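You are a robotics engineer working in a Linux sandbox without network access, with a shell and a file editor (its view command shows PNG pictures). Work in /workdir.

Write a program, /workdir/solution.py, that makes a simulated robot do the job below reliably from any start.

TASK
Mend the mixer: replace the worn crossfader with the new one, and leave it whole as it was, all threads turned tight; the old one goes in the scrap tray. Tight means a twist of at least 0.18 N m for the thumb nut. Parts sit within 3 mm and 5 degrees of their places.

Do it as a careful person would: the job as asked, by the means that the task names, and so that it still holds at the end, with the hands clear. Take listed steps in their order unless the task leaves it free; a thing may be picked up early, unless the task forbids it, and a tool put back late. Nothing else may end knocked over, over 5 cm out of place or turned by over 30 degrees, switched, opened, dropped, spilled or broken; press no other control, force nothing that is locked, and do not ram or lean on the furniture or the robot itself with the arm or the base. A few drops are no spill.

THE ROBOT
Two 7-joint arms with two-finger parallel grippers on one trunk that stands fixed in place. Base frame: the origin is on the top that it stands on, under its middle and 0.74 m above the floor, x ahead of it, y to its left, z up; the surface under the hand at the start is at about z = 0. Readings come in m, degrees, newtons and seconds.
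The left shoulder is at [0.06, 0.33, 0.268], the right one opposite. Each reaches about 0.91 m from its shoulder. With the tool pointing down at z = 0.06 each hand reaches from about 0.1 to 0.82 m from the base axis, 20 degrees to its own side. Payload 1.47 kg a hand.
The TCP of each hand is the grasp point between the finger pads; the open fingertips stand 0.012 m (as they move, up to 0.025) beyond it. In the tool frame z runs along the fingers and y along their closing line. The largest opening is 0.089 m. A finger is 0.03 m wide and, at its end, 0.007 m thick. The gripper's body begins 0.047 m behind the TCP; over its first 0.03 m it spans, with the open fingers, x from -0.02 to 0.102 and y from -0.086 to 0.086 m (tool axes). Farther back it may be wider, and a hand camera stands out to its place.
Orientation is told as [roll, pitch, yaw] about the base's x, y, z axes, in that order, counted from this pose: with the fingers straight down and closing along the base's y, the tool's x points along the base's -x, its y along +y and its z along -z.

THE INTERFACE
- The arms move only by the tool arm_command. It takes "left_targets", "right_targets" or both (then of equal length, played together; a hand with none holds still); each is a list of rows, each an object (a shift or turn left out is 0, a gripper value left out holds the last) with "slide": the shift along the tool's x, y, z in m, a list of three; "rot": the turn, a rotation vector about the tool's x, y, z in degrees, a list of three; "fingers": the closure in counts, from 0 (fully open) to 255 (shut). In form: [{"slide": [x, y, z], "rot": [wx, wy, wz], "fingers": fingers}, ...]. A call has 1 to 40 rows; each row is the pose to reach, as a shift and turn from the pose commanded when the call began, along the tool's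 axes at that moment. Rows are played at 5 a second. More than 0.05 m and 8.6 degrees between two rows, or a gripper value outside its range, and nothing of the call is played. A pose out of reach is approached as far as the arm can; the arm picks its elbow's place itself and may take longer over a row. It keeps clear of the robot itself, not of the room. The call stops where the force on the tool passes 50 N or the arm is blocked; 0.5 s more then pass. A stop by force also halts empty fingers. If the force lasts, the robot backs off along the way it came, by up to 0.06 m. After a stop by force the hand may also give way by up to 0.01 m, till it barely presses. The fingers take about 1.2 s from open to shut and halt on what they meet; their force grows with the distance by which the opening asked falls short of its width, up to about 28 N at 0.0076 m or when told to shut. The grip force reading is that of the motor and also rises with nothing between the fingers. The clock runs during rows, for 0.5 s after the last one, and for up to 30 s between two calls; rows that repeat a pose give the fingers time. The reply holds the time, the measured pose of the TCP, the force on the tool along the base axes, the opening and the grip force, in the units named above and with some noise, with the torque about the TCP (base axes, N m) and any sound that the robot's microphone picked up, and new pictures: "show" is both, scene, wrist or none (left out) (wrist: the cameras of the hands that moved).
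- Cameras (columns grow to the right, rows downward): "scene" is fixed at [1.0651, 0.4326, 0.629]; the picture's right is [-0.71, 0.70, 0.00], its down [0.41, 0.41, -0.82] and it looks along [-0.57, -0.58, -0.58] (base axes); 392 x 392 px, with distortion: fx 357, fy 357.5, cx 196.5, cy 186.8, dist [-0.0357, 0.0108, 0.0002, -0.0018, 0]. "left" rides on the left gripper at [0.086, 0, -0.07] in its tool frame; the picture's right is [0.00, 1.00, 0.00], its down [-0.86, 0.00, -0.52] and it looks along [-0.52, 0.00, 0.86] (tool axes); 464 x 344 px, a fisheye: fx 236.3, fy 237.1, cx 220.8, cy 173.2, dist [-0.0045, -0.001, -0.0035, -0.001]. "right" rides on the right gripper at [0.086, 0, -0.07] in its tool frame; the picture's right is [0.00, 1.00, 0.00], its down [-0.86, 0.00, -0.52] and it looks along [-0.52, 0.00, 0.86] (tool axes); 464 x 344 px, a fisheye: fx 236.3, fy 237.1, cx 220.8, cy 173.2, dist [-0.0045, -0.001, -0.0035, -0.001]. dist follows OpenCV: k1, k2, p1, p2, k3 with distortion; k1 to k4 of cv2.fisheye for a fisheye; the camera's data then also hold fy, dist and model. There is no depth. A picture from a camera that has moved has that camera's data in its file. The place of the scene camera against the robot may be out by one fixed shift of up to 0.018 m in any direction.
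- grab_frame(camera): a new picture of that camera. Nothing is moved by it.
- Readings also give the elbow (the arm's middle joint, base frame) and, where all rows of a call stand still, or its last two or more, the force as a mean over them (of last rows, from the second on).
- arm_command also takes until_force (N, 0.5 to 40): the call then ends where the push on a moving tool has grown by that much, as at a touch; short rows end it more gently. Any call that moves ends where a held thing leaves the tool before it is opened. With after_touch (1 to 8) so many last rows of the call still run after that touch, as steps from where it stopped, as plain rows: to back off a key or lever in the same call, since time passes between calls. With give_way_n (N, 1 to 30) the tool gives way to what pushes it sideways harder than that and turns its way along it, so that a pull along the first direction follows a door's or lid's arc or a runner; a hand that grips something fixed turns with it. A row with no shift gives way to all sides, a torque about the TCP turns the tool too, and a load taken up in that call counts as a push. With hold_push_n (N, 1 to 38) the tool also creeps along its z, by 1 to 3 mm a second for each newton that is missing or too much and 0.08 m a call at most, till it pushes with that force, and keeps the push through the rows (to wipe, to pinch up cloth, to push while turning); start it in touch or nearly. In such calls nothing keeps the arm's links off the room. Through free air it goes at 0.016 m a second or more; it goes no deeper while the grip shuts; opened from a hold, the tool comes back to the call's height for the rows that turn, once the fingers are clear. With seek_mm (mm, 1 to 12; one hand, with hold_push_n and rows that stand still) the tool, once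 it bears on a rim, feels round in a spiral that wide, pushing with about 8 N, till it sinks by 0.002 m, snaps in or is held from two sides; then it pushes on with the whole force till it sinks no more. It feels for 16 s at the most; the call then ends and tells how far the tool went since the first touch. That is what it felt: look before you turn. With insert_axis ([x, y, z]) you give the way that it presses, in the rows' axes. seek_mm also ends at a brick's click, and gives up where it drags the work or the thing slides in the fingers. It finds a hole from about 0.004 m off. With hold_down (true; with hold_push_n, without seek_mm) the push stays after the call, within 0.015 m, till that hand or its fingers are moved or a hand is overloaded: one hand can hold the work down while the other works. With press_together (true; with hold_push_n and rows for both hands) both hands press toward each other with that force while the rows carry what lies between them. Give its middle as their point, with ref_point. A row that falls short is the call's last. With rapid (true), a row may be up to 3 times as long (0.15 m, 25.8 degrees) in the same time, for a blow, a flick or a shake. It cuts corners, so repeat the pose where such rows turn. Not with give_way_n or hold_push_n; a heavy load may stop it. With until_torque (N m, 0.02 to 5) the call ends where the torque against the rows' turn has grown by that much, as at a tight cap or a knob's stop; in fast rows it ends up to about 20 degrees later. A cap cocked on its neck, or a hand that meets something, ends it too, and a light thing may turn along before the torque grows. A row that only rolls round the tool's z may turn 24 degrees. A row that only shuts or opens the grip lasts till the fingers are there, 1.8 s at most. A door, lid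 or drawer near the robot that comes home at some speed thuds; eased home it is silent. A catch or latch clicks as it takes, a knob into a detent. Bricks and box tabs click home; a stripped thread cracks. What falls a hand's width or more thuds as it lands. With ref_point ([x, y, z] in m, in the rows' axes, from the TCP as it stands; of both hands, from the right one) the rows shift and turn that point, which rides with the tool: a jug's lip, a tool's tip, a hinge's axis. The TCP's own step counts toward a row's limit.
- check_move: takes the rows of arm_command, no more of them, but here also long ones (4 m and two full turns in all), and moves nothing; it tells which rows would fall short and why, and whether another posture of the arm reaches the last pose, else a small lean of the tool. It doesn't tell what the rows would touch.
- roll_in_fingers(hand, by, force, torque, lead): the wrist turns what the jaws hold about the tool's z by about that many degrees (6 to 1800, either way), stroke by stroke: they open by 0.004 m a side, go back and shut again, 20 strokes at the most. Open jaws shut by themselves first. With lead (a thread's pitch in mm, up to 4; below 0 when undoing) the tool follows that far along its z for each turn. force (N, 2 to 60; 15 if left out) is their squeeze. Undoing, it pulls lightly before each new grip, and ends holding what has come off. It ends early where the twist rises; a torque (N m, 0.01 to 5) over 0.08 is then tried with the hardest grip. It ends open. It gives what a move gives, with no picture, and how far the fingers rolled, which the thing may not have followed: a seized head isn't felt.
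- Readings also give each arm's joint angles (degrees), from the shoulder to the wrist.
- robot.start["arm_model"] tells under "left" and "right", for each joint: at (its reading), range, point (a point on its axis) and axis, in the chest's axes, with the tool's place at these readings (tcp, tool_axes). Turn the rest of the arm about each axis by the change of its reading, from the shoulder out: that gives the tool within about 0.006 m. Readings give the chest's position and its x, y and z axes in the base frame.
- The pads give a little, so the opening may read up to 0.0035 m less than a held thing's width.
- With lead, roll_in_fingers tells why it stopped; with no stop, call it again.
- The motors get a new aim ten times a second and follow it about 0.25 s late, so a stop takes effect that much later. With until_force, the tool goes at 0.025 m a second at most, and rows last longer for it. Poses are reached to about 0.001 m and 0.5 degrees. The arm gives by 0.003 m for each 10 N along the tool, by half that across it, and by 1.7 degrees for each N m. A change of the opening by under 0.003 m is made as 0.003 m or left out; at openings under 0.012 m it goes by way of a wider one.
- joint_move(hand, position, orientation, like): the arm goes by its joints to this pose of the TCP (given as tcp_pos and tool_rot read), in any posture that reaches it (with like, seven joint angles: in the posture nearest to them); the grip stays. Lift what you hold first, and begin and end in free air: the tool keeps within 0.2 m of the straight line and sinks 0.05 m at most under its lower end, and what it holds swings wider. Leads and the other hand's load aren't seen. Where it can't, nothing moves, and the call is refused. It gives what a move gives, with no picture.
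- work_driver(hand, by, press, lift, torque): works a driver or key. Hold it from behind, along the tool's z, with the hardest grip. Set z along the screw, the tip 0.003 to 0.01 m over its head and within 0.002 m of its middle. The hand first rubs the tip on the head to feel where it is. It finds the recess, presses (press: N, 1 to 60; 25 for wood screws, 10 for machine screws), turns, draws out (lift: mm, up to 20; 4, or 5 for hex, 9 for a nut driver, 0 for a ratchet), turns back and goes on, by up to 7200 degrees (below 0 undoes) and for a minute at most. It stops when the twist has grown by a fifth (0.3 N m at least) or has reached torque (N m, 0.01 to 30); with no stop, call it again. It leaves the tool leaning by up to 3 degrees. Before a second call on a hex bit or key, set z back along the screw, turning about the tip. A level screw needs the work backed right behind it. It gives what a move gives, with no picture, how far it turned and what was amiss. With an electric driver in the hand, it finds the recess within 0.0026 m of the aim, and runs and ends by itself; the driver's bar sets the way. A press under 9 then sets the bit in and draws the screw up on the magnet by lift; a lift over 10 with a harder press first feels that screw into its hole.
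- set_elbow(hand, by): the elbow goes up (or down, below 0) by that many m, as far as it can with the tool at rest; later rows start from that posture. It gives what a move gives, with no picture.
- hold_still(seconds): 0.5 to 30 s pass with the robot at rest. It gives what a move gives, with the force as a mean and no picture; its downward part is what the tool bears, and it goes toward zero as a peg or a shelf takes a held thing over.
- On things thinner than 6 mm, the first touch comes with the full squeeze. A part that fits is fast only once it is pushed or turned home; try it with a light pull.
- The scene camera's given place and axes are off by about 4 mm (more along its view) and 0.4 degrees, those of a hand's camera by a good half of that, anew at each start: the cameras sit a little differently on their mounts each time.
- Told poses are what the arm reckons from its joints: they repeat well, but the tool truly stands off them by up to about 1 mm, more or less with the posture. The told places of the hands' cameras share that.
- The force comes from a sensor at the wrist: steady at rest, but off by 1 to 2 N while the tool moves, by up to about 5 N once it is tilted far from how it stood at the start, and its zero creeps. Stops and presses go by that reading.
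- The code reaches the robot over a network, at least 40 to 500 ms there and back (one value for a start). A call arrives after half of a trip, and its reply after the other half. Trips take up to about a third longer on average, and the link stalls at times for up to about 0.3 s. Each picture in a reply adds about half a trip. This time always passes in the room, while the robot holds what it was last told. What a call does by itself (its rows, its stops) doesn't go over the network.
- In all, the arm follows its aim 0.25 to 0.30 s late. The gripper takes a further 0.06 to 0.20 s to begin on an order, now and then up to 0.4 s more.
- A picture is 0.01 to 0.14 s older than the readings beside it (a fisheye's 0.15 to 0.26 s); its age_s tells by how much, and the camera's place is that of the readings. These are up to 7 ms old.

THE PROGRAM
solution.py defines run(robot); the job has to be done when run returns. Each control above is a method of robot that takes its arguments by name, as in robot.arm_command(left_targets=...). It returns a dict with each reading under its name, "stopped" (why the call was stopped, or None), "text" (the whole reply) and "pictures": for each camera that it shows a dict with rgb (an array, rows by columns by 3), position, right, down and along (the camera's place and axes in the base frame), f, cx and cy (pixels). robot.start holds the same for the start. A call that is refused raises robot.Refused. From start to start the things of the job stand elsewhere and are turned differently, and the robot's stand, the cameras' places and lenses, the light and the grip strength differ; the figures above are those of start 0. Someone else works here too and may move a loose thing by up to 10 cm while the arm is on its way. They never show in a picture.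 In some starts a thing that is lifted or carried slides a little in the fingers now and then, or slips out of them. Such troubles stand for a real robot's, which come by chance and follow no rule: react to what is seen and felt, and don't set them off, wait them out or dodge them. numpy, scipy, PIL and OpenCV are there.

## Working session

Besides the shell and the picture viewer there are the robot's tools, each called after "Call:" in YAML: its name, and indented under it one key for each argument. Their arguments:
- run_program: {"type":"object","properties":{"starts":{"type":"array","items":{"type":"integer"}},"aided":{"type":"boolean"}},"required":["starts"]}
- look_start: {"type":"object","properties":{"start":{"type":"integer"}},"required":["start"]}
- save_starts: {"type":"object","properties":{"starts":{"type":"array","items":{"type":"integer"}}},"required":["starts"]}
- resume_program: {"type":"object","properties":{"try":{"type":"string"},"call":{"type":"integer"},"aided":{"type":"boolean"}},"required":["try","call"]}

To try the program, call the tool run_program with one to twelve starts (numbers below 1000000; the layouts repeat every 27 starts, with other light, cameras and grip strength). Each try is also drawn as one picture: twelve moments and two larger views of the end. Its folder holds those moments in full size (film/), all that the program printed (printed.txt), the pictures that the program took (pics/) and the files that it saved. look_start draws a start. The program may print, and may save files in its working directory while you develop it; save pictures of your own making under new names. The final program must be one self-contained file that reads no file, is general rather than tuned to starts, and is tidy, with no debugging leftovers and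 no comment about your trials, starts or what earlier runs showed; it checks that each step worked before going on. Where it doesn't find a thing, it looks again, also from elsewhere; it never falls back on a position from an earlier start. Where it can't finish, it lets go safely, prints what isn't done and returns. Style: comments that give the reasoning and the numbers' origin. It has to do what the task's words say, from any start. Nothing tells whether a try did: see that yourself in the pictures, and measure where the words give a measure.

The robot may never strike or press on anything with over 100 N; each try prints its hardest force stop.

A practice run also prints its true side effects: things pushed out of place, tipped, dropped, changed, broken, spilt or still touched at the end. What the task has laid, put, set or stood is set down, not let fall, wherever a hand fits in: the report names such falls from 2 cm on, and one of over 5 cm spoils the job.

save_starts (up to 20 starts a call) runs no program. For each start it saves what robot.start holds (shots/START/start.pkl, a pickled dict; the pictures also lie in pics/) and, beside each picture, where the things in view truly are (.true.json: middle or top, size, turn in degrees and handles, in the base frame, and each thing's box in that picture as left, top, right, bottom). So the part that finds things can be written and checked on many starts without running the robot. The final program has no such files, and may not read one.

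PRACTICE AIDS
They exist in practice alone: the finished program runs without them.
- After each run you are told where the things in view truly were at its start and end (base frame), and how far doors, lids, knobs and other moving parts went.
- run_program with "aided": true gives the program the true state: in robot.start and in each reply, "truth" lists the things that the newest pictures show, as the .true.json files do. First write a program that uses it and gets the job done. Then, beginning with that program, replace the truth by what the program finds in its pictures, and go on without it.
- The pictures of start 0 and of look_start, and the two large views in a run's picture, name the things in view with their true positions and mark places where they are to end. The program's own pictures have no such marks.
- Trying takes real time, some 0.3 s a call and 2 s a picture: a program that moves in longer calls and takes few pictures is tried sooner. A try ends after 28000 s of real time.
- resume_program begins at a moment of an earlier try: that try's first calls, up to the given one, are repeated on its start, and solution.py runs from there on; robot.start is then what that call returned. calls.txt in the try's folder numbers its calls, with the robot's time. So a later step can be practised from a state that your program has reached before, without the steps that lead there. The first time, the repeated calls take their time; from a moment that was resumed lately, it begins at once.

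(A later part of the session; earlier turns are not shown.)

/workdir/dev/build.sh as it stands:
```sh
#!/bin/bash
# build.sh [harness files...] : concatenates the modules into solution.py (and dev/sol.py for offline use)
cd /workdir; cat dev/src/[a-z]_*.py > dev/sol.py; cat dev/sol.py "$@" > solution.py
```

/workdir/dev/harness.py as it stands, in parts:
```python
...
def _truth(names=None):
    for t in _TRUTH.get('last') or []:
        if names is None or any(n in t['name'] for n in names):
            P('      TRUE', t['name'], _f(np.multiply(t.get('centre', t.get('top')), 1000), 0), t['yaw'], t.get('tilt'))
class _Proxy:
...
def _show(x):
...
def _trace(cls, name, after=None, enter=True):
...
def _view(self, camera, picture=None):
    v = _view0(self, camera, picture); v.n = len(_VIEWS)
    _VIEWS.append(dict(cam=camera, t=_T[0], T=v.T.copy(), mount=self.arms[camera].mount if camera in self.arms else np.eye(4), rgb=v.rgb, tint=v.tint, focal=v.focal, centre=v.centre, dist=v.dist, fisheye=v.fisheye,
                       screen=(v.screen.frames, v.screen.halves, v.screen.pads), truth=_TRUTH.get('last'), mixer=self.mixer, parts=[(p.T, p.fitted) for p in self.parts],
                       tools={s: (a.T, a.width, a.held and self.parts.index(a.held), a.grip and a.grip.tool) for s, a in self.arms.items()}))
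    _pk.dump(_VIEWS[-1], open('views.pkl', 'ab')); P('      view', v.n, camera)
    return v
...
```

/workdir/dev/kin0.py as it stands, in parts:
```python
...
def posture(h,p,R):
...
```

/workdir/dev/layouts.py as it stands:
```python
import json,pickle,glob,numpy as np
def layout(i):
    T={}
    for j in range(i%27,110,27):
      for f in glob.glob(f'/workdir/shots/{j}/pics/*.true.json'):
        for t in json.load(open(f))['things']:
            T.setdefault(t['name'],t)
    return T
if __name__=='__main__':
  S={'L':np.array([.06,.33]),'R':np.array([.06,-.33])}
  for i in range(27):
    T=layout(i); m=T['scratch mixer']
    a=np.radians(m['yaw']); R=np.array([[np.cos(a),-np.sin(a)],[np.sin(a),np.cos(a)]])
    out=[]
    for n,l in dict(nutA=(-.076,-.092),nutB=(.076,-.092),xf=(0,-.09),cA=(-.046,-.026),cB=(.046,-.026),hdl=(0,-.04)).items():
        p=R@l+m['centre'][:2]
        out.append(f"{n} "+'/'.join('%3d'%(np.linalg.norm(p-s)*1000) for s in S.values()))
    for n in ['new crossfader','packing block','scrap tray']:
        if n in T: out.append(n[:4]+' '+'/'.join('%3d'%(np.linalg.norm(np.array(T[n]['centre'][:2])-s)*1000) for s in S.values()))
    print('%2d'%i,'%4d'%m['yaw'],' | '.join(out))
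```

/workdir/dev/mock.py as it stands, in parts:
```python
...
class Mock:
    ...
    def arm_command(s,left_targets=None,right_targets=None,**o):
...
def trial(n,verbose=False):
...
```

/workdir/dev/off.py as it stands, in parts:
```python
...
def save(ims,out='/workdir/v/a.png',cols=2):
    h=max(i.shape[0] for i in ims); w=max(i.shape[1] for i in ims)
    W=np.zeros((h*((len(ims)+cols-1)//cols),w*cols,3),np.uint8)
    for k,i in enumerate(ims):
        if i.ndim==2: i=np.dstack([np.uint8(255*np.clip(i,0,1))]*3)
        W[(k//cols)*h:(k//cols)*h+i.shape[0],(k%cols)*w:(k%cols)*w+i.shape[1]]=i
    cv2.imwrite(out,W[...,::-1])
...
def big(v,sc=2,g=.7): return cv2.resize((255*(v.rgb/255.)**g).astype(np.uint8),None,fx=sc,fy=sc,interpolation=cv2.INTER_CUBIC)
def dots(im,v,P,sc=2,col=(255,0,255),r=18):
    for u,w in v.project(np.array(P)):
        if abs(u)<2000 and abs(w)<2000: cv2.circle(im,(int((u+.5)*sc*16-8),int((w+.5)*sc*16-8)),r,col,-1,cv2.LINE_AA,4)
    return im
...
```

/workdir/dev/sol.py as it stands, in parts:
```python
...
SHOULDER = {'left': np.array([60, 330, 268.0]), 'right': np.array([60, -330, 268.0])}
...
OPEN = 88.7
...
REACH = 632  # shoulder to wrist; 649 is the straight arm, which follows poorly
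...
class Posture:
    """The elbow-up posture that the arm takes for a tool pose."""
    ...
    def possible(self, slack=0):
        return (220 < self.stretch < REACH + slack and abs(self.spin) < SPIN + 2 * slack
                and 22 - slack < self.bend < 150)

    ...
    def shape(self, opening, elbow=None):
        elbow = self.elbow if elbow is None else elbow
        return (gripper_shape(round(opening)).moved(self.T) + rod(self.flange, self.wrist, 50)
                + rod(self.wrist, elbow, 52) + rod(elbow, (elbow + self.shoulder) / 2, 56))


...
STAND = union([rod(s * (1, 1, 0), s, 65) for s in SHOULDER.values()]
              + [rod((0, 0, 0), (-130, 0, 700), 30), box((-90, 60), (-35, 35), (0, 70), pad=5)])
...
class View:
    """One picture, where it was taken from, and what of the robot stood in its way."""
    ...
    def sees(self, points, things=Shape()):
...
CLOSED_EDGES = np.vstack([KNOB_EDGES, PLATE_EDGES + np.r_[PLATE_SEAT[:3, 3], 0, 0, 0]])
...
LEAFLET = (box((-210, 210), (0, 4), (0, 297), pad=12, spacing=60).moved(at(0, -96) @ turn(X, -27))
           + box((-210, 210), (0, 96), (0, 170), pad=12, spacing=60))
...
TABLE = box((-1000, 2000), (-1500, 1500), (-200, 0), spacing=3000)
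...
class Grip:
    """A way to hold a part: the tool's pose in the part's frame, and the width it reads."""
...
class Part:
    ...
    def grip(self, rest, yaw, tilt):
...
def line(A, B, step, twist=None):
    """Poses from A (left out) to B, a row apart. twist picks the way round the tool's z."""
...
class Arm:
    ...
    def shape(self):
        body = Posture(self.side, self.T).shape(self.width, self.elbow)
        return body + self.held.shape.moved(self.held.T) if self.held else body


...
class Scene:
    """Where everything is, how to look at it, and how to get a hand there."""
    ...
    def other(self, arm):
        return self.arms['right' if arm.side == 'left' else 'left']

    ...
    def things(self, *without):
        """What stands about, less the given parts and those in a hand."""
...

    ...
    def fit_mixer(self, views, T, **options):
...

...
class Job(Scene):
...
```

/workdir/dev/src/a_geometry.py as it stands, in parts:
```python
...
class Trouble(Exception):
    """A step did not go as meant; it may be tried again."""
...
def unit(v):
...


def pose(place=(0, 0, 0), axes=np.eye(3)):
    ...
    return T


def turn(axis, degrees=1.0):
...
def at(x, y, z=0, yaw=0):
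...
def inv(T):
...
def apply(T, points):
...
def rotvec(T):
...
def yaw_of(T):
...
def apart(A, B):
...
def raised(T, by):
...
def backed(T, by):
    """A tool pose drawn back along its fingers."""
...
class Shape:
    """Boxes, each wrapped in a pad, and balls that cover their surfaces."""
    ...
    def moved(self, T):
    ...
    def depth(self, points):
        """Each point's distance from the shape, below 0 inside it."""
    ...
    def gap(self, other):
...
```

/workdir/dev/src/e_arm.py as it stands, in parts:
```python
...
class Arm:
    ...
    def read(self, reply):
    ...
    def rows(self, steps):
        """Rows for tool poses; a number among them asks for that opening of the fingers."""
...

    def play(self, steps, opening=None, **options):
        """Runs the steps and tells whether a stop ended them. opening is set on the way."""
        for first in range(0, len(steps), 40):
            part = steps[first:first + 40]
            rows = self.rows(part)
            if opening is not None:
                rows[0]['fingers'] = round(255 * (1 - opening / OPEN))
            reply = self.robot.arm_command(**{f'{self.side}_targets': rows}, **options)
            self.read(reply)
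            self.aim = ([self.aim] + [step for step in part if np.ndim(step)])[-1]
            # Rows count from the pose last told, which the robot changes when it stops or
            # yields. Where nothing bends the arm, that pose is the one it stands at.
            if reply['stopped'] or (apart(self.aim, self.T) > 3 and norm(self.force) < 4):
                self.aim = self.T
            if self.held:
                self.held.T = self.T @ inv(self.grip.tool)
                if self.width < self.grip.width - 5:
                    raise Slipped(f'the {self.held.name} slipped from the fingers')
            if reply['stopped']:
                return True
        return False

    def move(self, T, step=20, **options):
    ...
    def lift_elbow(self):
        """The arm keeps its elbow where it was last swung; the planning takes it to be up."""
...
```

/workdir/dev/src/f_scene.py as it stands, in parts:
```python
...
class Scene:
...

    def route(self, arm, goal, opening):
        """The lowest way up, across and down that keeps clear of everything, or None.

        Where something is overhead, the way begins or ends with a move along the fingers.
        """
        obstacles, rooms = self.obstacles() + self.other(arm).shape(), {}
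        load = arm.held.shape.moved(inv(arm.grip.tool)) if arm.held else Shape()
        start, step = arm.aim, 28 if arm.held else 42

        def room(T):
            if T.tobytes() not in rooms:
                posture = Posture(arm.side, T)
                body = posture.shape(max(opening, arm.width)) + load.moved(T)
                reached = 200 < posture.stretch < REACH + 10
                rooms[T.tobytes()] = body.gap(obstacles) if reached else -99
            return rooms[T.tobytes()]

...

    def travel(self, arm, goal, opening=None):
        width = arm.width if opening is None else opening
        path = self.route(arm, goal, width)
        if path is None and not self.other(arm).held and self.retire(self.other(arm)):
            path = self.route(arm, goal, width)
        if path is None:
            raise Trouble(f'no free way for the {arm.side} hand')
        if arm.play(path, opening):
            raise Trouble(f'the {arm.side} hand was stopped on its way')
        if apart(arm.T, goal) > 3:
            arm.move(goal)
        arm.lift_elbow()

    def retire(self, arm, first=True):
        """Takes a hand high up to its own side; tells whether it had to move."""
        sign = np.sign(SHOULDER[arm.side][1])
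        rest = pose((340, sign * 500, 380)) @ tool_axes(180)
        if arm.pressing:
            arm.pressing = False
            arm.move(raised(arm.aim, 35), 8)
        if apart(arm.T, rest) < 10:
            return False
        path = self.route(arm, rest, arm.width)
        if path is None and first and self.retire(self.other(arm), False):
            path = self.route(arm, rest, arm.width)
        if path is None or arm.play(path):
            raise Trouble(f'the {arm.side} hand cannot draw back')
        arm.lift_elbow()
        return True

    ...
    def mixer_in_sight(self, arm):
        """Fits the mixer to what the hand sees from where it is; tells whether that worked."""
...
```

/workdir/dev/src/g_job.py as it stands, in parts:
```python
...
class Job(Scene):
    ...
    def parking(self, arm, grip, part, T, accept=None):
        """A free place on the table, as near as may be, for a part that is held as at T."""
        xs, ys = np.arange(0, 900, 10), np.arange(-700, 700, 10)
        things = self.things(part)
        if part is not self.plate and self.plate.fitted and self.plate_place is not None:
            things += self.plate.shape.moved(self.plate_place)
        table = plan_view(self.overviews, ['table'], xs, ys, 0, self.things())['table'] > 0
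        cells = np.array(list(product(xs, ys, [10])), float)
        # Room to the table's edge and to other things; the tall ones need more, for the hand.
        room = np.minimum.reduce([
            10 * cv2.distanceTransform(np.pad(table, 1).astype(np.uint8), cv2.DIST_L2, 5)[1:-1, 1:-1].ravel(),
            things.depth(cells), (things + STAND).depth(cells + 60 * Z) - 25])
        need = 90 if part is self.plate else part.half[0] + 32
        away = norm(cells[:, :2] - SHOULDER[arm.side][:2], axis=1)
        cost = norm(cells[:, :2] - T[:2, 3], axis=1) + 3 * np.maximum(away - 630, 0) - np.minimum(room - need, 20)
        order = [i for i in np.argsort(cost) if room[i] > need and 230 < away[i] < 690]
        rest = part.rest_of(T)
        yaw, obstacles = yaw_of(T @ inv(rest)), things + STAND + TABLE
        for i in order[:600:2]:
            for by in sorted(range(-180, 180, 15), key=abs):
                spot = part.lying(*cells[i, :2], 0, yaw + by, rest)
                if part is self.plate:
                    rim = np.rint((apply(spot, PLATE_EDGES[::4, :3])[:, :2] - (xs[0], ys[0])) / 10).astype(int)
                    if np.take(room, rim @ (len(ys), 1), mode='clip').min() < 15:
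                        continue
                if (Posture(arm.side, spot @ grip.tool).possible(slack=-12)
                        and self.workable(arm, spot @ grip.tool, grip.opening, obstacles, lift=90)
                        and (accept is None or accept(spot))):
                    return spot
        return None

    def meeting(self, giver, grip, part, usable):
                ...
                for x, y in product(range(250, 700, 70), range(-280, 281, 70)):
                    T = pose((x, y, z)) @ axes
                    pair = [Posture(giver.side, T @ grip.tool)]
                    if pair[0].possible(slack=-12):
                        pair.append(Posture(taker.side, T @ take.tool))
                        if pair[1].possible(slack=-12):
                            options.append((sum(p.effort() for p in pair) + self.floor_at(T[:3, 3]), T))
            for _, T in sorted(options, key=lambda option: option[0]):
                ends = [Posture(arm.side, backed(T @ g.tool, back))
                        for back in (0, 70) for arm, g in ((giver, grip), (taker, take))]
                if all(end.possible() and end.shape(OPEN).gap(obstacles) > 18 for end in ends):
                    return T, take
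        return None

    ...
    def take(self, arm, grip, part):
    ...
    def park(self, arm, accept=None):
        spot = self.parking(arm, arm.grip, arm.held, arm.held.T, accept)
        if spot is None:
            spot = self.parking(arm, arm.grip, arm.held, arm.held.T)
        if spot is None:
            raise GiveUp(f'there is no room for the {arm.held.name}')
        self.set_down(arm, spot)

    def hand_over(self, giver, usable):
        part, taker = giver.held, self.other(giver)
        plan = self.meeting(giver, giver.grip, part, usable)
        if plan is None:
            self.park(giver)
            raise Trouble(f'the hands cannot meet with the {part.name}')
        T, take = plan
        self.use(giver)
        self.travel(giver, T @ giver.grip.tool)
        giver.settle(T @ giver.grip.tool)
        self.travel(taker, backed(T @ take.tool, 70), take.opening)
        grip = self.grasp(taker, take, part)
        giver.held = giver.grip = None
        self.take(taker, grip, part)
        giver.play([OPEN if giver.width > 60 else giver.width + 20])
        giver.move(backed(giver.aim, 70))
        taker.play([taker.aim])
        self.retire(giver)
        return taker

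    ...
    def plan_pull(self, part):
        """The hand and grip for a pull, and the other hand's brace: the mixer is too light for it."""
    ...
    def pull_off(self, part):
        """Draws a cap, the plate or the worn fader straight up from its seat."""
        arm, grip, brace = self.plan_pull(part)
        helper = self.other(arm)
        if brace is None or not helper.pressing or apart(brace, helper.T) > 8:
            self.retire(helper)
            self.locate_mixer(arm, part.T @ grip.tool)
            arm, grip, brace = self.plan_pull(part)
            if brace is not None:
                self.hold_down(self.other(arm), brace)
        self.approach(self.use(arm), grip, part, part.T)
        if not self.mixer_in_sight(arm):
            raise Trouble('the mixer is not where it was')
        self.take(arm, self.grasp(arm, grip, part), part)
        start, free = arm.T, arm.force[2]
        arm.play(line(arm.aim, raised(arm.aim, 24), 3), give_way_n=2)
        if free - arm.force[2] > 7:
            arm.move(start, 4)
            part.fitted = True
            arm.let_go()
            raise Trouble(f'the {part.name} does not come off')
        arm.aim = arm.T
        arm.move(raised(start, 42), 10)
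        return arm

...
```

```bash
cd /workdir; cat > dev/x2.py <<'E'
for _n in ('put_aside','scrap','push_on','screw_on','pull_off','unscrew','hold_down','fetch','park','hand_over','offer','tighten','recover','find','locate_tray','set_down','finish'): _trace(Job, _n)
_trace(Job, 'grasp', lambda s, a, r: P('      grasped', _show(r)))
_trace(Job, 'recognise', lambda s, a, r: (P('      recognise', a[0].name, len(a[2]), 'starts', f'{r[0]:.2f}', _p(r[1])), _truth([a[0].name])), enter=False)
_trace(Job, 'check_hold', lambda s, a, r: P('      hold', _show(a[0].grip)))
_run = run
def print(*a): P('PRINT', *a); __import__('builtins').print(f'{_T[0]:.0f}', *a)
def run(robot):
    t0 = _time.time()
    try: _run(_Proxy(robot))
    except Exception: P(_tb.format_exc()); print(_tb.format_exc()[-300:])
    P('END real', _time.time() - t0, 'cpu', _time.process_time())
E
cat > v/t3.py <<'E'
import sys; sys.path.insert(0,'/workdir/dev')
from mock import *
r0=Scene.route
def route(self,arm,goal,opening):
    r=r0(self,arm,goal,opening)
    if r is None:
        print('  no route',arm.side,arm.held and arm.held.name,traceback.extract_stack()[-3].name,traceback.extract_stack()[-4].name)
        load = arm.held.shape.moved(inv(arm.grip.tool)) if arm.held else Shape()
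        for T in (arm.aim,goal):
            q=Posture(arm.side,T); b=q.shape(max(opening,arm.width))+load.moved(T)
            print('    ',T[:3,3].round(),T[:3,2].round(2),'stretch',round(q.stretch),'spin',round(q.spin),[round(b.gap(o)) for o in (LEAFLET.moved(self.leaflet),self.things(),STAND,TABLE,self.other(arm).shape())])
    return r
Scene.route=route
for n in map(int,sys.argv[1:]): trial(n)
E
OMP_NUM_THREADS=1 python3 v/t3.py 10 18 25 | cut -c1-200
```

```text
  no route left None hold_down hold
     [340. 500. 380.] [-0. -0. -1.] stretch 438 spin -31 [228, 228, 28, 354, 495]
     [611. -45. 130.] [ 0.09 -0.33 -0.94] stretch 538 spin 32 [107, 10, 28, 100, 3]
  no route right crossfader cap set_down park
     [ 717. -110.  148.] [ 0.  0. -1.] stretch 630 spin -33 [42, 33, 28, 120, 36]
     [450.  30.  53.] [ 0.  0. -1.] stretch 456 spin -43 [37, 12, 28, 25, -37]
  no route right channel fader cap set_down park
     [ 643. -138.  148.] [ 0.  0. -1.] stretch 553 spin -33 [106, 33, 28, 120, 27]
     [500. 120.  53.] [ 0.  0. -1.] stretch 554 spin -61 [69, 35, 28, 25, -92]
  no route left None hold_down hold
     [340. 500. 380.] [ 0.  0. -1.] stretch 438 spin -31 [228, 228, 28, 354, 495]
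     [570. -47. 128.] [ 0.57  0.04 -0.82] stretch 482 spin -3 [89, 21, 28, 104, 67]
  no route right channel fader cap set_down park
     [667. -49. 148.] [-0. -0. -1.] stretch 606 spin -40 [68, 33, 28, 120, 43]
     [460.  80.  53.] [ 0.  0. -1.] stretch 498 spin -61 [44, 23, 28, 25, -88]
  no route left None travel set_down
     [570. -47. 133.] [ 0.57  0.04 -0.82] stretch 481 spin -4 [91, 24, 28, 109, 18]
     [340. 500. 380.] [ 0.  0. -1.] stretch 438 spin -31 [228, 228, 28, 354, 481]
  no route right None hand_over hand
     [ 340. -500.  380.] [ 0. -0. -1.] stretch 438 spin 31 [228, 228, 28, 354, 540]
     [344. 268. 206.] [ 0.51  0.14 -0.85] stretch 534 spin 12 [20, 20, 28, 168, -4]
10 FAIL Trouble no free way for the right hand 607s cpu 24 | h20(28,25) R|h20(0,55) R|h35(28,55) R|<270> R|<120> R24|R|h20(28,25) Re|R8e Le
  no route right None hold_down hold
     [ 340. -500.  380.] [ 0. -0. -1.] stretch 438 spin 31 [220, 220, 28, 354, 503]
     [540. 150. 132.] [ 0.24  0.24 -0.94] stretch 527 spin 0 [103, 26, 28, 115, -12]
  no route left crossfader cap set_down park
     [664. 163. 148.] [ 0.  0. -1.] stretch 565 spin 5 [77, 33, 28, 120, 23]
     [600.  -0.  53.] [ 0.  0. -1.] stretch 558 spin 21 [53, 25, 28, 25, -94]
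  no route right None travel set_down
     [540. 150. 137.] [ 0.24  0.24 -0.94] stretch 528 spin 0 [105, 23, 28, 109, 15]
     [ 340. -500.  380.] [ 0.  0. -1.] stretch 438 spin 31 [220, 220, 28, 354, 510]
  no route right None hold_down hold
     [ 340. -500.  380.] [ 0.  0. -1.] stretch 438 spin 31 [220, 220, 28, 354, 503]
     [502. 159. 128.] [ 0.57  0.07 -0.82] stretch 504 spin 6 [69, 20, 28, 104, 67]
  no route left channel fader cap set_down park
     [593. 129. 148.] [ 0.  0. -1.] stretch 509 spin 11 [103, 33, 28, 120, 46]
     [450.  20.  53.] [ 0.  0. -1.] stretch 423 spin 28 [55, 32, 28, 25, -85]
  no route right None travel set_down
     [502. 159. 133.] [ 0.57  0.07 -0.82] stretch 504 spin 6 [71, 24, 28, 109, 25]
     [ 340. -500.  380.] [ 0.  0. -1.] stretch 438 spin 31 [220, 220, 28, 354, 490]
  no route right None hold_down hold
     [ 340. -500.  380.] [ 0.  0. -1.] stretch 438 spin 31 [220, 220, 28, 354, 503]
     [512. 219. 128.] [ 0.56 -0.1  -0.82] stretch 587 spin -2 [58, 19, 28, 104, 43]
  no route right None scrap trial
     [540. 150. 135.] [ 0.24  0.24 -0.94] stretch 527 spin 90 [105, 28, 28, 109, 17]
     [ 340. -500.  380.] [ 0.  0. -1.] stretch 438 spin 31 [220, 220, 28, 354, 510]
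  no route left None hand_over hand
     [ 403. -265.  189.] [ 0.68 -0.18 -0.71] stretch 527 spin -86 [19, 19, 28, 148, -10]
     [340. 500. 380.] [ 0.  0. -1.] stretch 438 spin -31 [197, 197, 28, 354, 523]
  no route right new crossfader retire hand_over
     [ 478. -279.  147.] [-0.73 -0.23 -0.65] stretch 566 spin -106 [113, 95, 28, 114, -10]
     [ 340. -500.  380.] [ 0.  0. -1.] stretch 438 spin 31 [220, 220, 28, 330, 129]
18 FAIL Trouble the right hand cannot draw back 501s cpu 20 | h20(-28,25) L|h35(-28,55) L|h35(28,55) L|<270> L|<270> L|L|h20(-28,25) Le|Le R24
  no route right None hold_down hold
     [ 340. -500.  380.] [ 0.  0. -1.] stretch 438 spin 31 [207, 207, 28, 354, 153]
     [262. -88. 130.] [-0.12  0.32 -0.94] stretch 233 spin 2 [107, 26, 28, 100, -34]
  no route left None approach pull_off
     [340. 500. 380.] [ 0.  0. -1.] stretch 438 spin -31 [441, 353, 28, 354, 422]
     [142. -94. 140.] [ 0.  0. -1.] stretch 375 spin -18 [244, 29, 28, 127, -3]
  no route left channel fader cap set_down park
     [ 200. -147.  148.] [ 0.  0. -1.] stretch 440 spin -23 [216, 33, 28, 120, 16]
     [ 190. -300.   53.] [ 0.  0. -1.] stretch 568 spin -19 [180, 34, 3, 25, -18]
  no route right None hold_down hold
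     [ 340. -500.  380.] [ 0.  0. -1.] stretch 438 spin 31 [207, 207, 28, 354, 153]
     [262. -88. 130.] [-0.12  0.32 -0.94] stretch 233 spin 2 [107, 24, 28, 98, -10]
  no route left None approach pull_off
     [340. 500. 380.] [ 0.  0. -1.] stretch 438 spin -31 [461, 353, 28, 354, 422]
     [142. -94. 111.] [ 0.  0. -1.] stretch 367 spin -18 [251, 15, 28, 85, 17]
  no route left channel fader cap offer push_on
     [ 190. -300.   53.] [ 0.  0. -1.] stretch 568 spin -19 [180, 34, 3, 25, 94]
     [ 200. -147.  129.] [ 0.  0. -1.] stretch 435 spin -23 [208, 14, 28, 101, 135]
25 FAIL Trouble no free way for the left hand 795s cpu 18 | h20(-28,25) L|h50(-40,-120) R|h35(0,85) L|<270> R|<270> L|L|h20(-28,25) L|Rx Re L @390,279,89|L|<270> R|<270> L|L
```

```bash
cd /workdir; python3 - <<'E'
p='dev/src/f_scene.py'; s=open(p).read()
s=s.replace("posture.shape(max(opening, arm.width))","posture.shape(opening)")
a=s.index("    def travel(self"); b=s.index("    def retire(self")
s=s[:a]+'''    def travel(self, arm, goal, opening=None):
        """Takes a hand to a pose, with the fingers at the narrower of their two openings."""
        if opening is not None and opening < arm.width - 3:
            arm.play([opening])
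        path = self.route(arm, goal, arm.width)
        if path is None and not self.other(arm).held and self.retire(self.other(arm)):
            path = self.route(arm, goal, arm.width)
        if path is None:
            raise Trouble(f'no free way for the {arm.side} hand')
        if arm.play(path):
            raise Trouble(f'the {arm.side} hand was stopped on its way')
        if apart(arm.T, goal) > 3:
            arm.move(goal)
        arm.lift_elbow()
        if opening is not None and opening > arm.width + 3:
            arm.play([opening])

'''+s[b:]
s=s.replace("def route(self, arm, goal, opening):","def route(self, arm, goal):").replace("posture.shape(opening) + load","posture.shape(arm.width) + load").replace("self.route(arm, goal, arm.width)","self.route(arm, goal)").replace("self.route(arm, rest, arm.width)","self.route(arm, rest)")
open(p,'w').write(s)

p='dev/src/e_arm.py'; s=open(p).read()
s=s.replace('''    def play(self, steps, opening=None, **options):
        """Runs the steps and tells whether a stop ended them. opening is set on the way."""''','''    def play(self, steps, **options):
        """Runs the steps and tells whether a stop ended them."""''')
s=s.replace('''            rows = self.rows(part)
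            if opening is not None:
                rows[0]['fingers'] = round(255 * (1 - opening / OPEN))
            reply = self.robot.arm_command(**{f'{self.side}_targets': rows}, **options)''','''            reply = self.robot.arm_command(**{f'{self.side}_targets': self.rows(part)}, **options)''')
open(p,'w').write(s)

p='dev/src/g_job.py'; s=open(p).read()
s=s.replace('''        yaw, obstacles = yaw_of(T @ inv(rest)), things + STAND + TABLE
''','''        yaw, obstacles = yaw_of(T @ inv(rest)), things + TABLE
        robot = STAND + self.other(arm).shape() if self.other(arm).pressing else STAND
''')
s=s.replace('''                if (Posture(arm.side, spot @ grip.tool).possible(slack=-12)
                        and self.workable''','''                posture = Posture(arm.side, spot @ grip.tool)
                if (posture.possible(slack=-12) and posture.shape(grip.opening).gap(robot) > 20
                        and self.workable''')
s=s.replace('''            things.depth(cells), (things + STAND).depth(cells + 60 * Z) - 25])''','''            things.depth(cells), (things + robot).depth(cells + 60 * Z) - 25])''')
s=s.replace('''        robot = STAND + self.other(arm).shape() if self.other(arm).pressing else STAND
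''','')
s=s.replace('''        things = self.things(part)
        if part is not self.plate and''','''        things, helper = self.things(part), self.other(arm)
        robot = STAND + helper.shape() if helper.pressing else STAND
        if part is not self.plate and''')
s=s.replace('''        if spot is None:
            spot = self.parking(arm, arm.grip, arm.held, arm.held.T)
''','''        if spot is None:
            self.retire(self.other(arm))
            spot = self.parking(arm, arm.grip, arm.held, arm.held.T)
''')
a=s.index("                ends = [Posture(arm.side, backed(T @ g.tool, back))"); b=s.index("                    return T, take")
s=s[:a]+'''                sides = [[Posture(arm.side, backed(T @ g.tool, back)) for back in (0, 70)]
                         for arm, g in ((giver, grip), (taker, take))]
                if (all(p.possible() and p.shape(OPEN).gap(obstacles) > 18 for side in sides for p in side)
                        and all(a.shape(grip.opening).gap(b.shape(take.opening)) > (3 if k == 0 else 16)
                                for k, (a, b) in enumerate(product(*sides)))):
'''+s[b:]
s=s.replace('''        giver.play([OPEN if giver.width > 60 else giver.width + 20])
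''','''        giver.play([min(giver.width + 14, OPEN)])
''')
s=s.replace('''        if not self.mixer_in_sight(arm):
            raise Trouble('the mixer is not where it was')
''','''        if not self.mixer_in_sight(arm):
            raise Trouble('the mixer is not where it was')
''')
s=s.replace('''        arm, grip, brace = self.plan_pull(part)
            if brace is not None:
''','''        arm, grip, brace = self.plan_pull(part)
            if brace is not None:
''')
open(p,'w').write(s)
E
sed -i 's/def route(self,arm,goal,opening)/def route(self,arm,goal)/; s/r0(self,arm,goal,opening)/r0(self,arm,goal)/; s/max(opening,arm.width)/arm.width/' v/t3.py
dev/build.sh; OMP_NUM_THREADS=1 python3 v/t3.py 10 18 25 | cut -c1-200
```

```text
  no route left None hold_down hold
     [340. 500. 380.] [-0. -0. -1.] stretch 438 spin -31 [228, 228, 28, 354, 495]
     [611. -45. 130.] [ 0.09 -0.33 -0.94] stretch 538 spin 32 [107, 25, 28, 104, 3]
  no route left None hold_down hold
     [340. 500. 380.] [ 0. -0. -1.] stretch 438 spin -31 [228, 228, 28, 354, 495]
     [570. -47. 128.] [ 0.57  0.04 -0.82] stretch 482 spin -3 [89, 21, 28, 104, 67]
  no route right None hand_over hand
     [ 340. -500.  380.] [ 0. -0. -1.] stretch 438 spin 31 [228, 228, 28, 354, 553]
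     [419. 256. 256.] [ 0.46  0.26 -0.85] stretch 537 spin 41 [78, 78, 28, 222, 38]
10 FAIL Trouble no free way for the right hand 579s cpu 21 | h20(28,25) R|R|h35(28,55) R|<270> R|<120> R24|R|h20(28,25) Re|R8e Le
  no route right None hold_down hold
     [ 340. -500.  380.] [ 0. -0. -1.] stretch 438 spin 31 [220, 220, 28, 354, 503]
     [540. 150. 132.] [ 0.24  0.24 -0.94] stretch 527 spin 0 [103, 19, 28, 104, -12]
  no route right None hold_down hold
     [ 340. -500.  380.] [ 0.  0. -1.] stretch 438 spin 31 [220, 220, 28, 354, 503]
     [502. 159. 128.] [ 0.57  0.07 -0.82] stretch 504 spin 6 [69, 20, 28, 104, 67]
  no route right None scrap trial
     [540. 150. 135.] [ 0.24  0.24 -0.94] stretch 527 spin 90 [105, 28, 28, 109, 17]
     [ 340. -500.  380.] [ 0.  0. -1.] stretch 438 spin 31 [220, 220, 28, 354, 510]
18 ok 766s cpu 20 | h20(-28,25) L|h35(-28,55) L|L|<270> L|<270> L|L|h20(-28,25) Le|Le R24 @459,280,239|L|<270> L|<270> L|L|L|L
  no route right None hold_down hold
     [ 340. -500.  380.] [ 0.  0. -1.] stretch 438 spin 31 [207, 207, 28, 354, 153]
     [262. -88. 130.] [-0.12  0.32 -0.94] stretch 233 spin 2 [107, 20, 28, 104, -34]
  no route left None approach pull_off
     [340. 500. 380.] [ 0.  0. -1.] stretch 438 spin -31 [461, 353, 28, 354, 422]
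     [142. -94. 140.] [ 0.  0. -1.] stretch 375 spin -18 [263, 21, 28, 115, 17]
  no route right None hold_down hold
     [ 340. -500.  380.] [ 0.  0. -1.] stretch 438 spin 31 [207, 207, 28, 354, 153]
     [262. -88. 130.] [-0.12  0.32 -0.94] stretch 233 spin 2 [107, 24, 28, 104, -10]
  no route left None approach pull_off
     [340. 500. 380.] [ 0.  0. -1.] stretch 438 spin -31 [461, 353, 28, 354, 422]
     [142. -94. 111.] [ 0.  0. -1.] stretch 367 spin -18 [252, 11, 28, 85, 17]
25 ok 866s cpu 17 | h20(-28,25) L|h50(-40,-120) R|h35(0,85) L|<270> R|<270> L|L|h20(-28,25) L|Rx Re L @390,279,89|L|<270> R|<270> L|L|L|L
```

```bash
cd /workdir; python3 - <<'E'
p='dev/src/f_scene.py'; s=open(p).read()
a=s.index("    def route(self, arm, goal):"); b=s.index("    def travel(self")
s=s[:a]+'''    def route(self, arm, goal):
        """Rows that take a hand to the goal and keep clear of everything, or None."""
        obstacles, start = self.obstacles() + self.other(arm).shape(), arm.aim
        load = arm.held.shape.moved(inv(arm.grip.tool)) if arm.held else Shape()

        def room(T):
            posture = Posture(arm.side, T)
            if not 200 < posture.stretch < REACH + 10:
                return -99
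            return (posture.shape(arm.width) + load.moved(T)).gap(obstacles)

        def spin(T):
            told = Posture(arm.side, T).spin
            return told + 360 * round((arm.last_joint - told) / 360) if T is start else told

        def way(stops):  # the arm lags, so each corner is held for a row
            legs = [line(A, B, 28 if arm.held else 42, spin(A) - spin(B))
                    for A, B in zip(stops, stops[1:]) if np.abs(A - B).max() > 0.01]
            return [T for leg in legs for T in leg + leg[-1:]][:-1]

        def clear(*stops):  # near its ends a way cannot have more room than they have
            return all(room(T) > min([12] + [gap - 3 for end, gap in ends if apart(T, end) < 45])
                       for T in way(stops)[::-1])

        def over(T, level):  # drawn in towards the shoulder where it would be out of reach
            T = raised(T, level - T[2, 3])
            inward = unit((SHOULDER[arm.side] - T[:3, 3]) * (1, 1, 0))
            return pose(inward * 1.3 * max(Posture(arm.side, T).stretch - REACH - 5, 0)) @ T

        ends = [(T, room(T)) for T in (start, goal)]
        if ends[1][1] < 0:
            return None
        for extra in (0, 20, 45, 80, 130, 190, 260):  # best is up, across and down
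            level = max(start[2, 3], goal[2, 3]) + extra
            stops = start, over(start, level), over(goal, level), goal
            if clear(*stops):
                return way(stops)
        # Else branches grow from both ends, backwards and upwards, until two can be joined.
        chance, trees = np.random.default_rng(0), ([[start]], [[goal]])
        for k in range(400):
            tree = trees[k % 2]
            branch = tree[int(len(tree) * chance.random() ** 2)]
            T = (pose(chance.normal((0, 0, 30), 50)) @ backed(branch[-1], chance.uniform(0, 120))
                 @ turn(chance.normal(0, 8, 3)))
            if Posture(arm.side, T).possible(slack=7) and clear(branch[-1], T):
                tree.append(branch + [T])
                for other in trees[1 - k % 2][:1] + trees[1 - k % 2][-4:]:
                    head, tail = (other, tree[-1]) if k % 2 else (tree[-1], other)
                    if clear(head[-1], tail[-1]):
                        return way(head + tail[::-1])
        return None

'''+s[b:]
open(p,'w').write(s)
E
dev/build.sh; OMP_NUM_THREADS=1 python3 v/t3.py 10 18 25 | cut -c1-200;  OMP_NUM_THREADS=1 timeout 500 python3 dev/mock.py 2>&1 | cut -c1-60
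```

```text
10 ok 988s cpu 21 | h20(28,25) R|R|h35(28,55) R|<270> R|<120> R24|R|h20(28,25) Re|R8e Le R @459,279,179|R|<270> R|<120> R24|R|R|R
  no route right None hold_down hold
     [ 340. -500.  380.] [ 0. -0. -1.] stretch 438 spin 31 [220, 220, 28, 354, 503]
     [540. 150. 132.] [ 0.24  0.24 -0.94] stretch 527 spin 0 [103, 19, 28, 104, -12]
18 ok 747s cpu 19 | h20(-28,25) L|h35(-28,55) L|L|<270> L|<270> L|L|h20(-28,25) Le|Le R24 @460,279,239|L|<270> L|<270> L|L|L|L
  no route right None hold_down hold
     [ 340. -500.  380.] [ 0.  0. -1.] stretch 438 spin 31 [207, 207, 28, 354, 153]
     [262. -88. 130.] [-0.12  0.32 -0.94] stretch 233 spin 2 [107, 20, 28, 104, -34]
  no route left None hold_down hold
     [340. 500. 380.] [ 0. -0. -1.] stretch 438 spin -31 [461, 353, 28, 354, 309]
     [108. -34. 126.] [ 0.37 -0.67 -0.64] stretch 221 spin -133 [272, 20, 28, 105, 49]
  no route right None hold_down hold
     [ 340. -500.  380.] [ 0.  0. -1.] stretch 438 spin 31 [207, 207, 28, 354, 153]
     [262. -88. 130.] [-0.12  0.32 -0.94] stretch 233 spin 2 [107, 24, 28, 104, -10]
25 ok 884s cpu 21 | h20(-28,25) L|h50(-40,-120) R|h35(0,85) L|<270> R|<270> L|L|h20(-28,25) L|Rx Re L @390,279,89|L|<270> R|<270> L|L|L|L
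1 ok 736s cpu 17 | h20(0,25) L|h35(0,55) L|L|<270> L|<270> L
0 ok 785s cpu 22 | h20(0,25) L|h35(0,55) L|h35(0,55) L|<270>
3 ok 826s cpu 17 | h20(-28,25) L|h35(-28,55) R|h35(85,55) L|
2 ok 755s cpu 14 | h65(-40,-120) L|h35(-28,55) L|L|<270> L|<
5 ok 759s cpu 17 | h20(28,25) L|L|h35(85,55) L|<270> L|<270>
4 ok 1066s cpu 17 | h20(-28,25) L8|h35(0,55) L8|L|<80> L24|<
7 ok 1019s cpu 17 | h20(0,25) L|h35(-85,55) L|h35(0,55) L|<1
6 ok 785s cpu 17 | h20(-28,25) L|h35(-28,55) L|L|<270> R|<27
9 ok 969s cpu 16 | h20(-28,25) L8|h35(-85,55) L|h20(0,55) L|
8 ok 734s cpu 15 | h20(-28,25) L|h35(0,55) L|L|<270> L|<270>
11 ok 775s cpu 19 | h20(-85,25) L|h35(-85,55) L|h35(0,55) L|
10 ok 988s cpu 25 | h20(28,25) R|R|h35(28,55) R|<270> R|<120
13 ok 774s cpu 17 | h35(-28,25) L|h65(-85,-55) L|h35(0,55) L
12 ok 806s cpu 17 | h20(-28,25) L|h35(-28,55) L|L|<270> R|<2
15 ok 805s cpu 18 | h20(-28,25) L|h35(-28,55) L|L|<270> R|<2
14 ok 721s cpu 19 | h20(-28,25) L|h35(0,55) L|L|<270> L|<270
18 ok 747s cpu 21 | h20(-28,25) L|h35(-28,55) L|L|<270> L|<2
16 ok 742s cpu 15 | h65(-40,-120) L|L|L|<270> L|<270> L|L|h5
20 ok 924s cpu 17 | h65(-40,-120) L|L|L|<270> L|<140> L16|L|
19 ok 1072s cpu 17 | h20(0,25) L|h50(-28,25) R|h35(0,55) L|<
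21 ok 814s cpu 17 | h20(-28,25) L|h50(-28,25) L|L|<270> R|<2
22 ok 809s cpu 28 | h20(-28,25) L|h35(-28,55) L|L|<270> R|<2
23 ok 744s cpu 14 | h20(28,25) L|h35(0,55) L|L|<270> L|<270>
24 ok 961s cpu 13 | h65(-40,-120) L|L|L|<270> L|<130> L24|L|
25 ok 884s cpu 20 | h20(-28,25) L|h50(-40,-120) R|h35(0,85) 
26 ok 719s cpu 16 | h65(-40,-120) L|L|L|<270> L|<270> L|L|h5
```

```bash
cd /workdir; dev/build.sh dev/harness.py dev/x2.py
```

```text
(no output)
```

Call:
run_program:
  starts: [0]
  aided: true

```text
start 0: the program crashed; ended at 0 s after 0 calls; force stops 0; side effects: none; picture: runs/012_start0/film.png
truly, at the start (base frame, m): scratch mixer middle [0.598, 0.094, 0.045], turned 144.0 degrees; fader plate middle [0.634, 0.144, 0.085], turned 144.0 degrees; new crossfader middle [0.584, -0.149, 0.009], turned -137.0 degrees; thumb nut middle [0.713, 0.124, 0.082], turned 144.0 degrees; thumb nut middle [0.59, 0.213, 0.082], turned 144.0 degrees; channel fader cap middle [0.65, 0.088, 0.086], turned 144.0 degrees; channel fader cap middle [0.576, 0.142, 0.086], turned 144.0 degrees; crossfader cap middle [0.651, 0.167, 0.086], turned 144.0 degrees; scrap top [0.55, -0.31, 0.004], turned 90.0 degrees; leaflet middle [0.294, -0.051, 0.133], turned 83.0 degrees; scrap tray middle [0.55, -0.31, 0.015], turned 90.0 degrees
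truly, at the end (base frame, m): scratch mixer middle [0.598, 0.094, 0.045], turned 144.0 degrees; fader plate middle [0.634, 0.144, 0.085], turned 144.0 degrees; new crossfader middle [0.584, -0.149, 0.009], turned -137.0 degrees; thumb nut middle [0.713, 0.124, 0.082], turned 144.0 degrees; thumb nut middle [0.59, 0.213, 0.082], turned 144.0 degrees; channel fader cap middle [0.65, 0.088, 0.086], turned 144.0 degrees; channel fader cap middle [0.576, 0.142, 0.086], turned 144.0 degrees; crossfader cap middle [0.651, 0.167, 0.086], turned 144.0 degrees; scrap top [0.55, -0.31, 0.004], turned 90.0 degrees; leaflet middle [0.294, -0.051, 0.133], turned 83.0 degrees; scrap tray middle [0.55, -0.31, 0.015], turned 90.0 degrees
Traceback (most recent call last):
  File "solution.py", line 1757, in run
    try: _run(_Proxy(robot))
         ~~~~^^^^^^^^^^^^^^^
  File "solution.py", line 1674, in run
    job.attempt(job.survey)
    ~~~~~~~~~~~^^^^^^^^^^^^
  File "solution.py", line 1638, in attempt
    return step(*arguments)
  File "solution.py", line 1728, in wrapped
    if enter: P('>', name, *map(_show, a))
              ~^^^^^^^^^^^^^^^^^^^^^^^^^^^
  File "solution.py", line 1687, in P
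    def P(*a): print(f'{_T[0]:4.0f}', *a, file=_LOG)
               ~~~~~^^^^^^^^^^^^^^^^^^^^^^^^^^^^^^^^
TypeError: print() got an unexpected keyword argument 'file'

During handling of the above exception, another exception occurred:

Traceback (most recent call last):
  File "solution.py", line 1758, in run
    except Exception: P(_tb.format_exc()); print(_tb.format_exc()[-300:])
                      ~^^^^^^^^^^^^^^^^^^
  File "solution.py", line 1687, in P
    def P(*a): print(f'{_T[0]:4.0f}', *a, file=_LOG)
               ~~~~~^^^^^^^^^^^^^^^^^^^^^^^^^^^^^^^^
TypeError: print() got an unexpected keyword argument 'file'
```

```bash
cd /workdir; sed -i "s/def P(\*a): print(f'{_T\[0\]:4.0f}', \*a, file=_LOG)/def P(*a): _LOG.write(' '.join(map(str, (f'{_T[0]:4.0f}', *a))) + '\\\\n')/" dev/harness.py; grep -n "^def P" dev/harness.py; dev/build.sh dev/harness.py dev/x2.py
```

```text
6:def P(*a): _LOG.write(' '.join(map(str, (f'{_T[0]:4.0f}', *a))) + '\n')
```

Call:
run_program:
  starts: [0]
  aided: true

```text
start 0: the program ran to its end; ended at 182 s after 84 calls; force stops 0; side effects: none; picture: runs/013_start0/film.png
truly, at the start (base frame, m): scratch mixer middle [0.598, 0.094, 0.045], turned 144.0 degrees; fader plate middle [0.634, 0.144, 0.085], turned 144.0 degrees; new crossfader middle [0.584, -0.149, 0.009], turned -137.0 degrees; thumb nut middle [0.713, 0.124, 0.082], turned 144.0 degrees; thumb nut middle [0.59, 0.213, 0.082], turned 144.0 degrees; channel fader cap middle [0.65, 0.088, 0.086], turned 144.0 degrees; channel fader cap middle [0.576, 0.142, 0.086], turned 144.0 degrees; crossfader cap middle [0.651, 0.167, 0.086], turned 144.0 degrees; scrap top [0.55, -0.31, 0.004], turned 90.0 degrees; leaflet middle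 [0.294, -0.051, 0.133], turned 83.0 degrees; scrap tray middle [0.55, -0.31, 0.015], turned 90.0 degrees
truly, at the end (base frame, m): scratch mixer middle [0.598, 0.094, 0.045], turned 144.0 degrees; fader plate middle [0.634, 0.144, 0.085], turned 144.0 degrees; new crossfader middle [0.584, -0.149, 0.009], turned -137.0 degrees; thumb nut middle [0.713, 0.124, 0.082], turned 144.0 degrees; thumb nut middle [0.59, 0.213, 0.082], turned 144.0 degrees; channel fader cap middle [0.65, 0.088, 0.086], turned 144.0 degrees; channel fader cap middle [0.576, 0.142, 0.086], turned 144.0 degrees; crossfader cap middle [0.651, 0.167, 0.086], turned 144.0 degrees; worn crossfader middle [0.651, 0.167, 0.063], turned 144.0 degrees; scrap top [0.55, -0.31, 0.004], turned 90.0 degrees
36 Trying again: the mixer is not to be made out
72 Trying again: the mixer is not to be made out
106 Trying again: the mixer is not to be made out
140 Trying again: the mixer is not to be made out
176 Stopped: the mixer is not to be made out. Not done: take off a crossfader cap; take off a channel fader cap; take off a channel fader cap; take off a thumb nut; take off a thumb nut; take off the plate; put the worn crossfader in the tray; fit the new crossfader; put the plate back; tighten a thumb nut; tighten a thumb nut; put a channel fader cap back; put a channel fader cap back; put a crossfader cap back
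```

```bash
cd /workdir; d=$(ls -d runs/*_start0 | tail -1); wc -l $d/log.txt; head -90 $d/log.txt | cut -c1-170
```

```text
235 runs/013_start0/log.txt
   0 > survey
   0       view 0 scene
   0       view 1 right
   0       view 2 left
   1     #1 l 2r (415.5 203.0 379.9) (0 0 0) F(0.0 0.1 -0.2) Tz 0.00 w88.7 j7 -156   
   2     #2 r 2r (360.8 -152.6 380.6) (0 -0 0) F(-0.1 -0.4 0.2) Tz -0.01 w88.7 j7 -139   
   2 > overview 430 380
   7     #3 l 21r (430.5 380.0 380.2) (-0 22 170) F(-0.3 0.1 0.2) Tz 0.02 w88.7 j7 -21   
   7     #4 picture left
   7       view 3 left
  13     #5 r 21r (430.5 -380.3 379.8) (0 22 -170) F(-1.6 0.0 0.9) Tz -0.03 w88.7 j7 -13   
  13     #6 picture right
  13       view 4 right
  13     #7 picture scene
  13       view 5 scene
  13 > find_things [view0, view1, view2, view3, view4]
  13       sweep table 3.04 (300 -30 0) 84;
  13       sweep plain 2.46 (602 96 0) 145;
  13       sweep red 2.77 (552 -306 0) 96;
  13       sweep brown 3.73 (702 -282 0) 90;
  13       sweep blue 3.56 (594 -156 0) 45;
  13       TRUE scratch mixer (598 94 45) 144.0 0
  13       TRUE new crossfader (584 -149 9) -137.0 90
  13       TRUE scrap tray (550 -310 15) 90.0 0
  13 > calibrate left
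  23     #8 r 4r (339.4 -500.2 380.1) (-0 0 180) F(0.2 -0.2 -0.2) Tz 0.00 w88.7 j7 -18   
  26     #9 l 15r (624.3 128.4 204.7) (0 0 -124) F(0.1 0.1 0.6) Tz 0.02 w88.7 j7 81   
  26     #10 picture left
  26       view 6 left
  32     #11 l 19r (627.9 138.0 204.8) (0 -0 86) F(0.3 -0.1 0.2) Tz 0.02 w88.7 j7 -61   
  33     #12 l set_elbow (628.1 138.5 204.4) (0 -0 86) F(0.0 0.1 0.2) Tz 0.01 w88.7 j7 -67 {'by': np.float64(0.015395379317311723)}  
  33     #13 picture left
  33       view 7 left
  36     #14 l 10r (622.9 134.9 204.4) (0 -0 161) F(0.0 -0.1 0.2) Tz 0.02 w88.7 j7 5   
  36     #15 picture left
  36       view 8 left
  36       sweep plain 1.49 (594 92 0) 145; 0.25 (642 204 0) 159;
  36       mixer (594.4 93.6 0.0) yaw 144.3 share 0.26 n 179 
  36       TRUE scratch mixer (598 94 45) 144.0 0
  36       mixer (640.8 203.3 0.0) yaw 160.9 share 0.01 n 5 
  36       TRUE scratch mixer (598 94 45) 144.0 0
  36 ! calibrate Trouble the mixer is not to be made out
  36 ! survey Trouble the mixer is not to be made out
  36 PRINT Trying again: the mixer is not to be made out
  36 > recover
  38     #16 l 1r (623.0 134.9 204.2) (0 -0 161) F(0.1 0.1 0.6) Tz 0.01 w88.7 j7 4   
  40     #17 l 3r (622.0 134.5 234.6) (0 -0 161) F(-0.1 0.2 0.1) Tz 0.01 w88.7 j7 4   
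  40 > survey
  40       view 9 scene
  40       view 10 right
  40       view 11 left
  41     #18 l 4r (622.6 134.7 379.7) (0 -0 161) F(-0.2 0.1 -0.3) Tz -0.01 w88.7 j7 4   
  42     #19 r 1r (339.7 -499.9 380.1) (0 0 -180) F(-0.2 -0.2 0.3) Tz 0.00 w88.7 j7 -18   
  42 > overview 430 380
  46     #20 l 8r (430.1 379.7 380.0) (0 22 170) F(0.0 0.0 -0.2) Tz 0.00 w88.7 j7 -22   
  46     #21 picture left
  46       view 12 left
  48     #22 r 4r (429.8 -380.0 380.2) (0 22 -170) F(-1.8 0.0 0.5) Tz -0.03 w88.7 j7 -13   
  48     #23 picture right
  48       view 13 right
  48     #24 picture scene
  48       view 14 scene
  48 > find_things [view9, view10, view11, view12, view13]
  48       sweep table 2.73 (300 -30 0) 84;
  48       sweep plain 2.50 (602 96 0) 145;
  48       sweep red 2.87 (552 -306 0) 96;
  48       sweep brown 3.83 (702 -282 0) 90;
  48       sweep blue 3.47 (594 -156 0) 45;
  48       TRUE scratch mixer (598 94 45) 144.0 0
  48       TRUE new crossfader (584 -149 9) -137.0 90
  48       TRUE scrap tray (550 -310 15) 90.0 0
  48 > calibrate left
  57     #25 r 4r (340.0 -500.5 380.1) (-0 0 180) F(0.2 -0.3 0.4) Tz -0.01 w88.7 j7 -18   
  62     #26 l 15r (624.3 128.3 204.3) (-0 0 -124) F(0.0 0.1 0.0) Tz 0.00 w88.7 j7 82   
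  62     #27 picture left
  62       view 15 left
  67     #28 l 19r (628.5 138.7 204.2) (0 0 86) F(-0.3 0.1 0.1) Tz 0.00 w88.7 j7 -60   
  69     #29 l set_elbow (628.0 138.3 204.3) (0 0 86) F(-0.2 -0.1 0.3) Tz 0.02 w88.7 j7 -67 {'by': np.float64(0.018271540546841266)}  
  69     #30 picture left
  69       view 16 left
  72     #31 l 10r (622.3 134.7 204.7) (0 0 161) F(-0.3 0.1 -0.2) Tz 0.02 w88.7 j7 4   
  72     #32 picture left
  72       view 17 left
  72       sweep plain 1.48 (594 92 0) 145; 0.24 (646 204 0) 157;
  72       mixer (593.9 92.1 0.0) yaw 145.2 share 0.21 n 139 
  72       TRUE scratch mixer (598 94 45) 144.0 0
  72       mixer (645.7 205.8 0.0) yaw 156.5 share 0.01 n 6 
  72       TRUE scratch mixer (598 94 45) 144.0 0
  72 ! calibrate Trouble the mixer is not to be made out
  72 ! survey Trouble the mixer is not to be made out
```

```bash
cd /workdir; cat >> dev/off.py <<'E'
def records(d):
    out=[]
    with open(f'/workdir/runs/{d}/views.pkl','rb') as f:
        while True:
            try: out.append(pickle.load(f))
            except EOFError: return out
def view_of(r,mount=None):
    v=View.__new__(View); v.T=r['T'].copy() if mount is None else r['T']@inv(r['mount'])@mount
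    for k in ('rgb','tint','focal','centre','dist','fisheye'): setattr(v,k,r[k])
    v.screen=Shape(*r['screen']); v.glaring=(v.rgb[...,1]>245).mean()>0.3; v.rec=r; return v
class FakeRobot:
    class Refused(Exception): pass
    def __init__(s): s.start=pickle.load(open('/workdir/shots/0/start.pkl','rb'))
def job_of(r):
    j=Job(FakeRobot()); j.mixer=r['mixer']
    for p,(T,f) in zip(j.parts,r['parts']): p.T,p.fitted=T,f
    for k in ('tray','block','leaflet'): setattr(j,k,r.get(k))
    for s,(T,w,h,g) in r['tools'].items():
        a=j.arms[s]; a.T=a.aim=T; a.width=w
        if g is not None and h is not None: a.held=j.parts[h]; a.grip=Grip(g,w,0)
    return j
def true(r,name): return [t for t in r['truth'] or [] if name in t['name']]
E
sed -i "s/truth=_TRUTH.get('last'), mixer=self.mixer,/truth=_TRUTH.get('last'), mixer=self.mixer, tray=self.tray, block=self.block, leaflet=self.leaflet,/" dev/harness.py
cat > v/t4.py <<'E'
import sys; sys.path.insert(0,'/workdir/dev')
from off import *
R=records('013_start0'); j=job_of(R[6]); V=[view_of(r) for r in R[6:9]]
T=at(594,92,0,145)
t0=time.time()
T,share,n,m=j.fit_mixer(V,T,mount=True,radii=(10,8,6,4,2.5,2,2)); print(T[:2,3],yaw_of(T),share,n,m[:3,3],rotvec(m),time.time()-t0)
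print(np.load('dev/cal0.npy'))
ims=[]
for v in V:
    P=apply(T,CLOSED_EDGES[:,:3]); ims.append(dots(big(v,1.5),v,P[v.sees(P)],1.5,r=12))
save(ims[:2])
E
python3 v/t4.py
```

```text
[597.47117494  93.27760664] 144.28331434850088 0.7591776798825257 517 [ 0.07082757 -2.62854751 -3.20875394] [ 0.2009958  -0.01526645 -0.00673933] 0.16751432418823242
[ 4.67145820e-05 -3.11359777e-03 -2.96107799e-03  2.10340403e-03
 -1.15559326e-03 -2.84681917e-04  5.97412138e-01  9.31550011e-02
  1.44191673e+02  5.96541735e-01  9.38446331e-02  1.44847717e+02
  5.96378946e-01  9.41031348e-02  1.44923630e+02]
```

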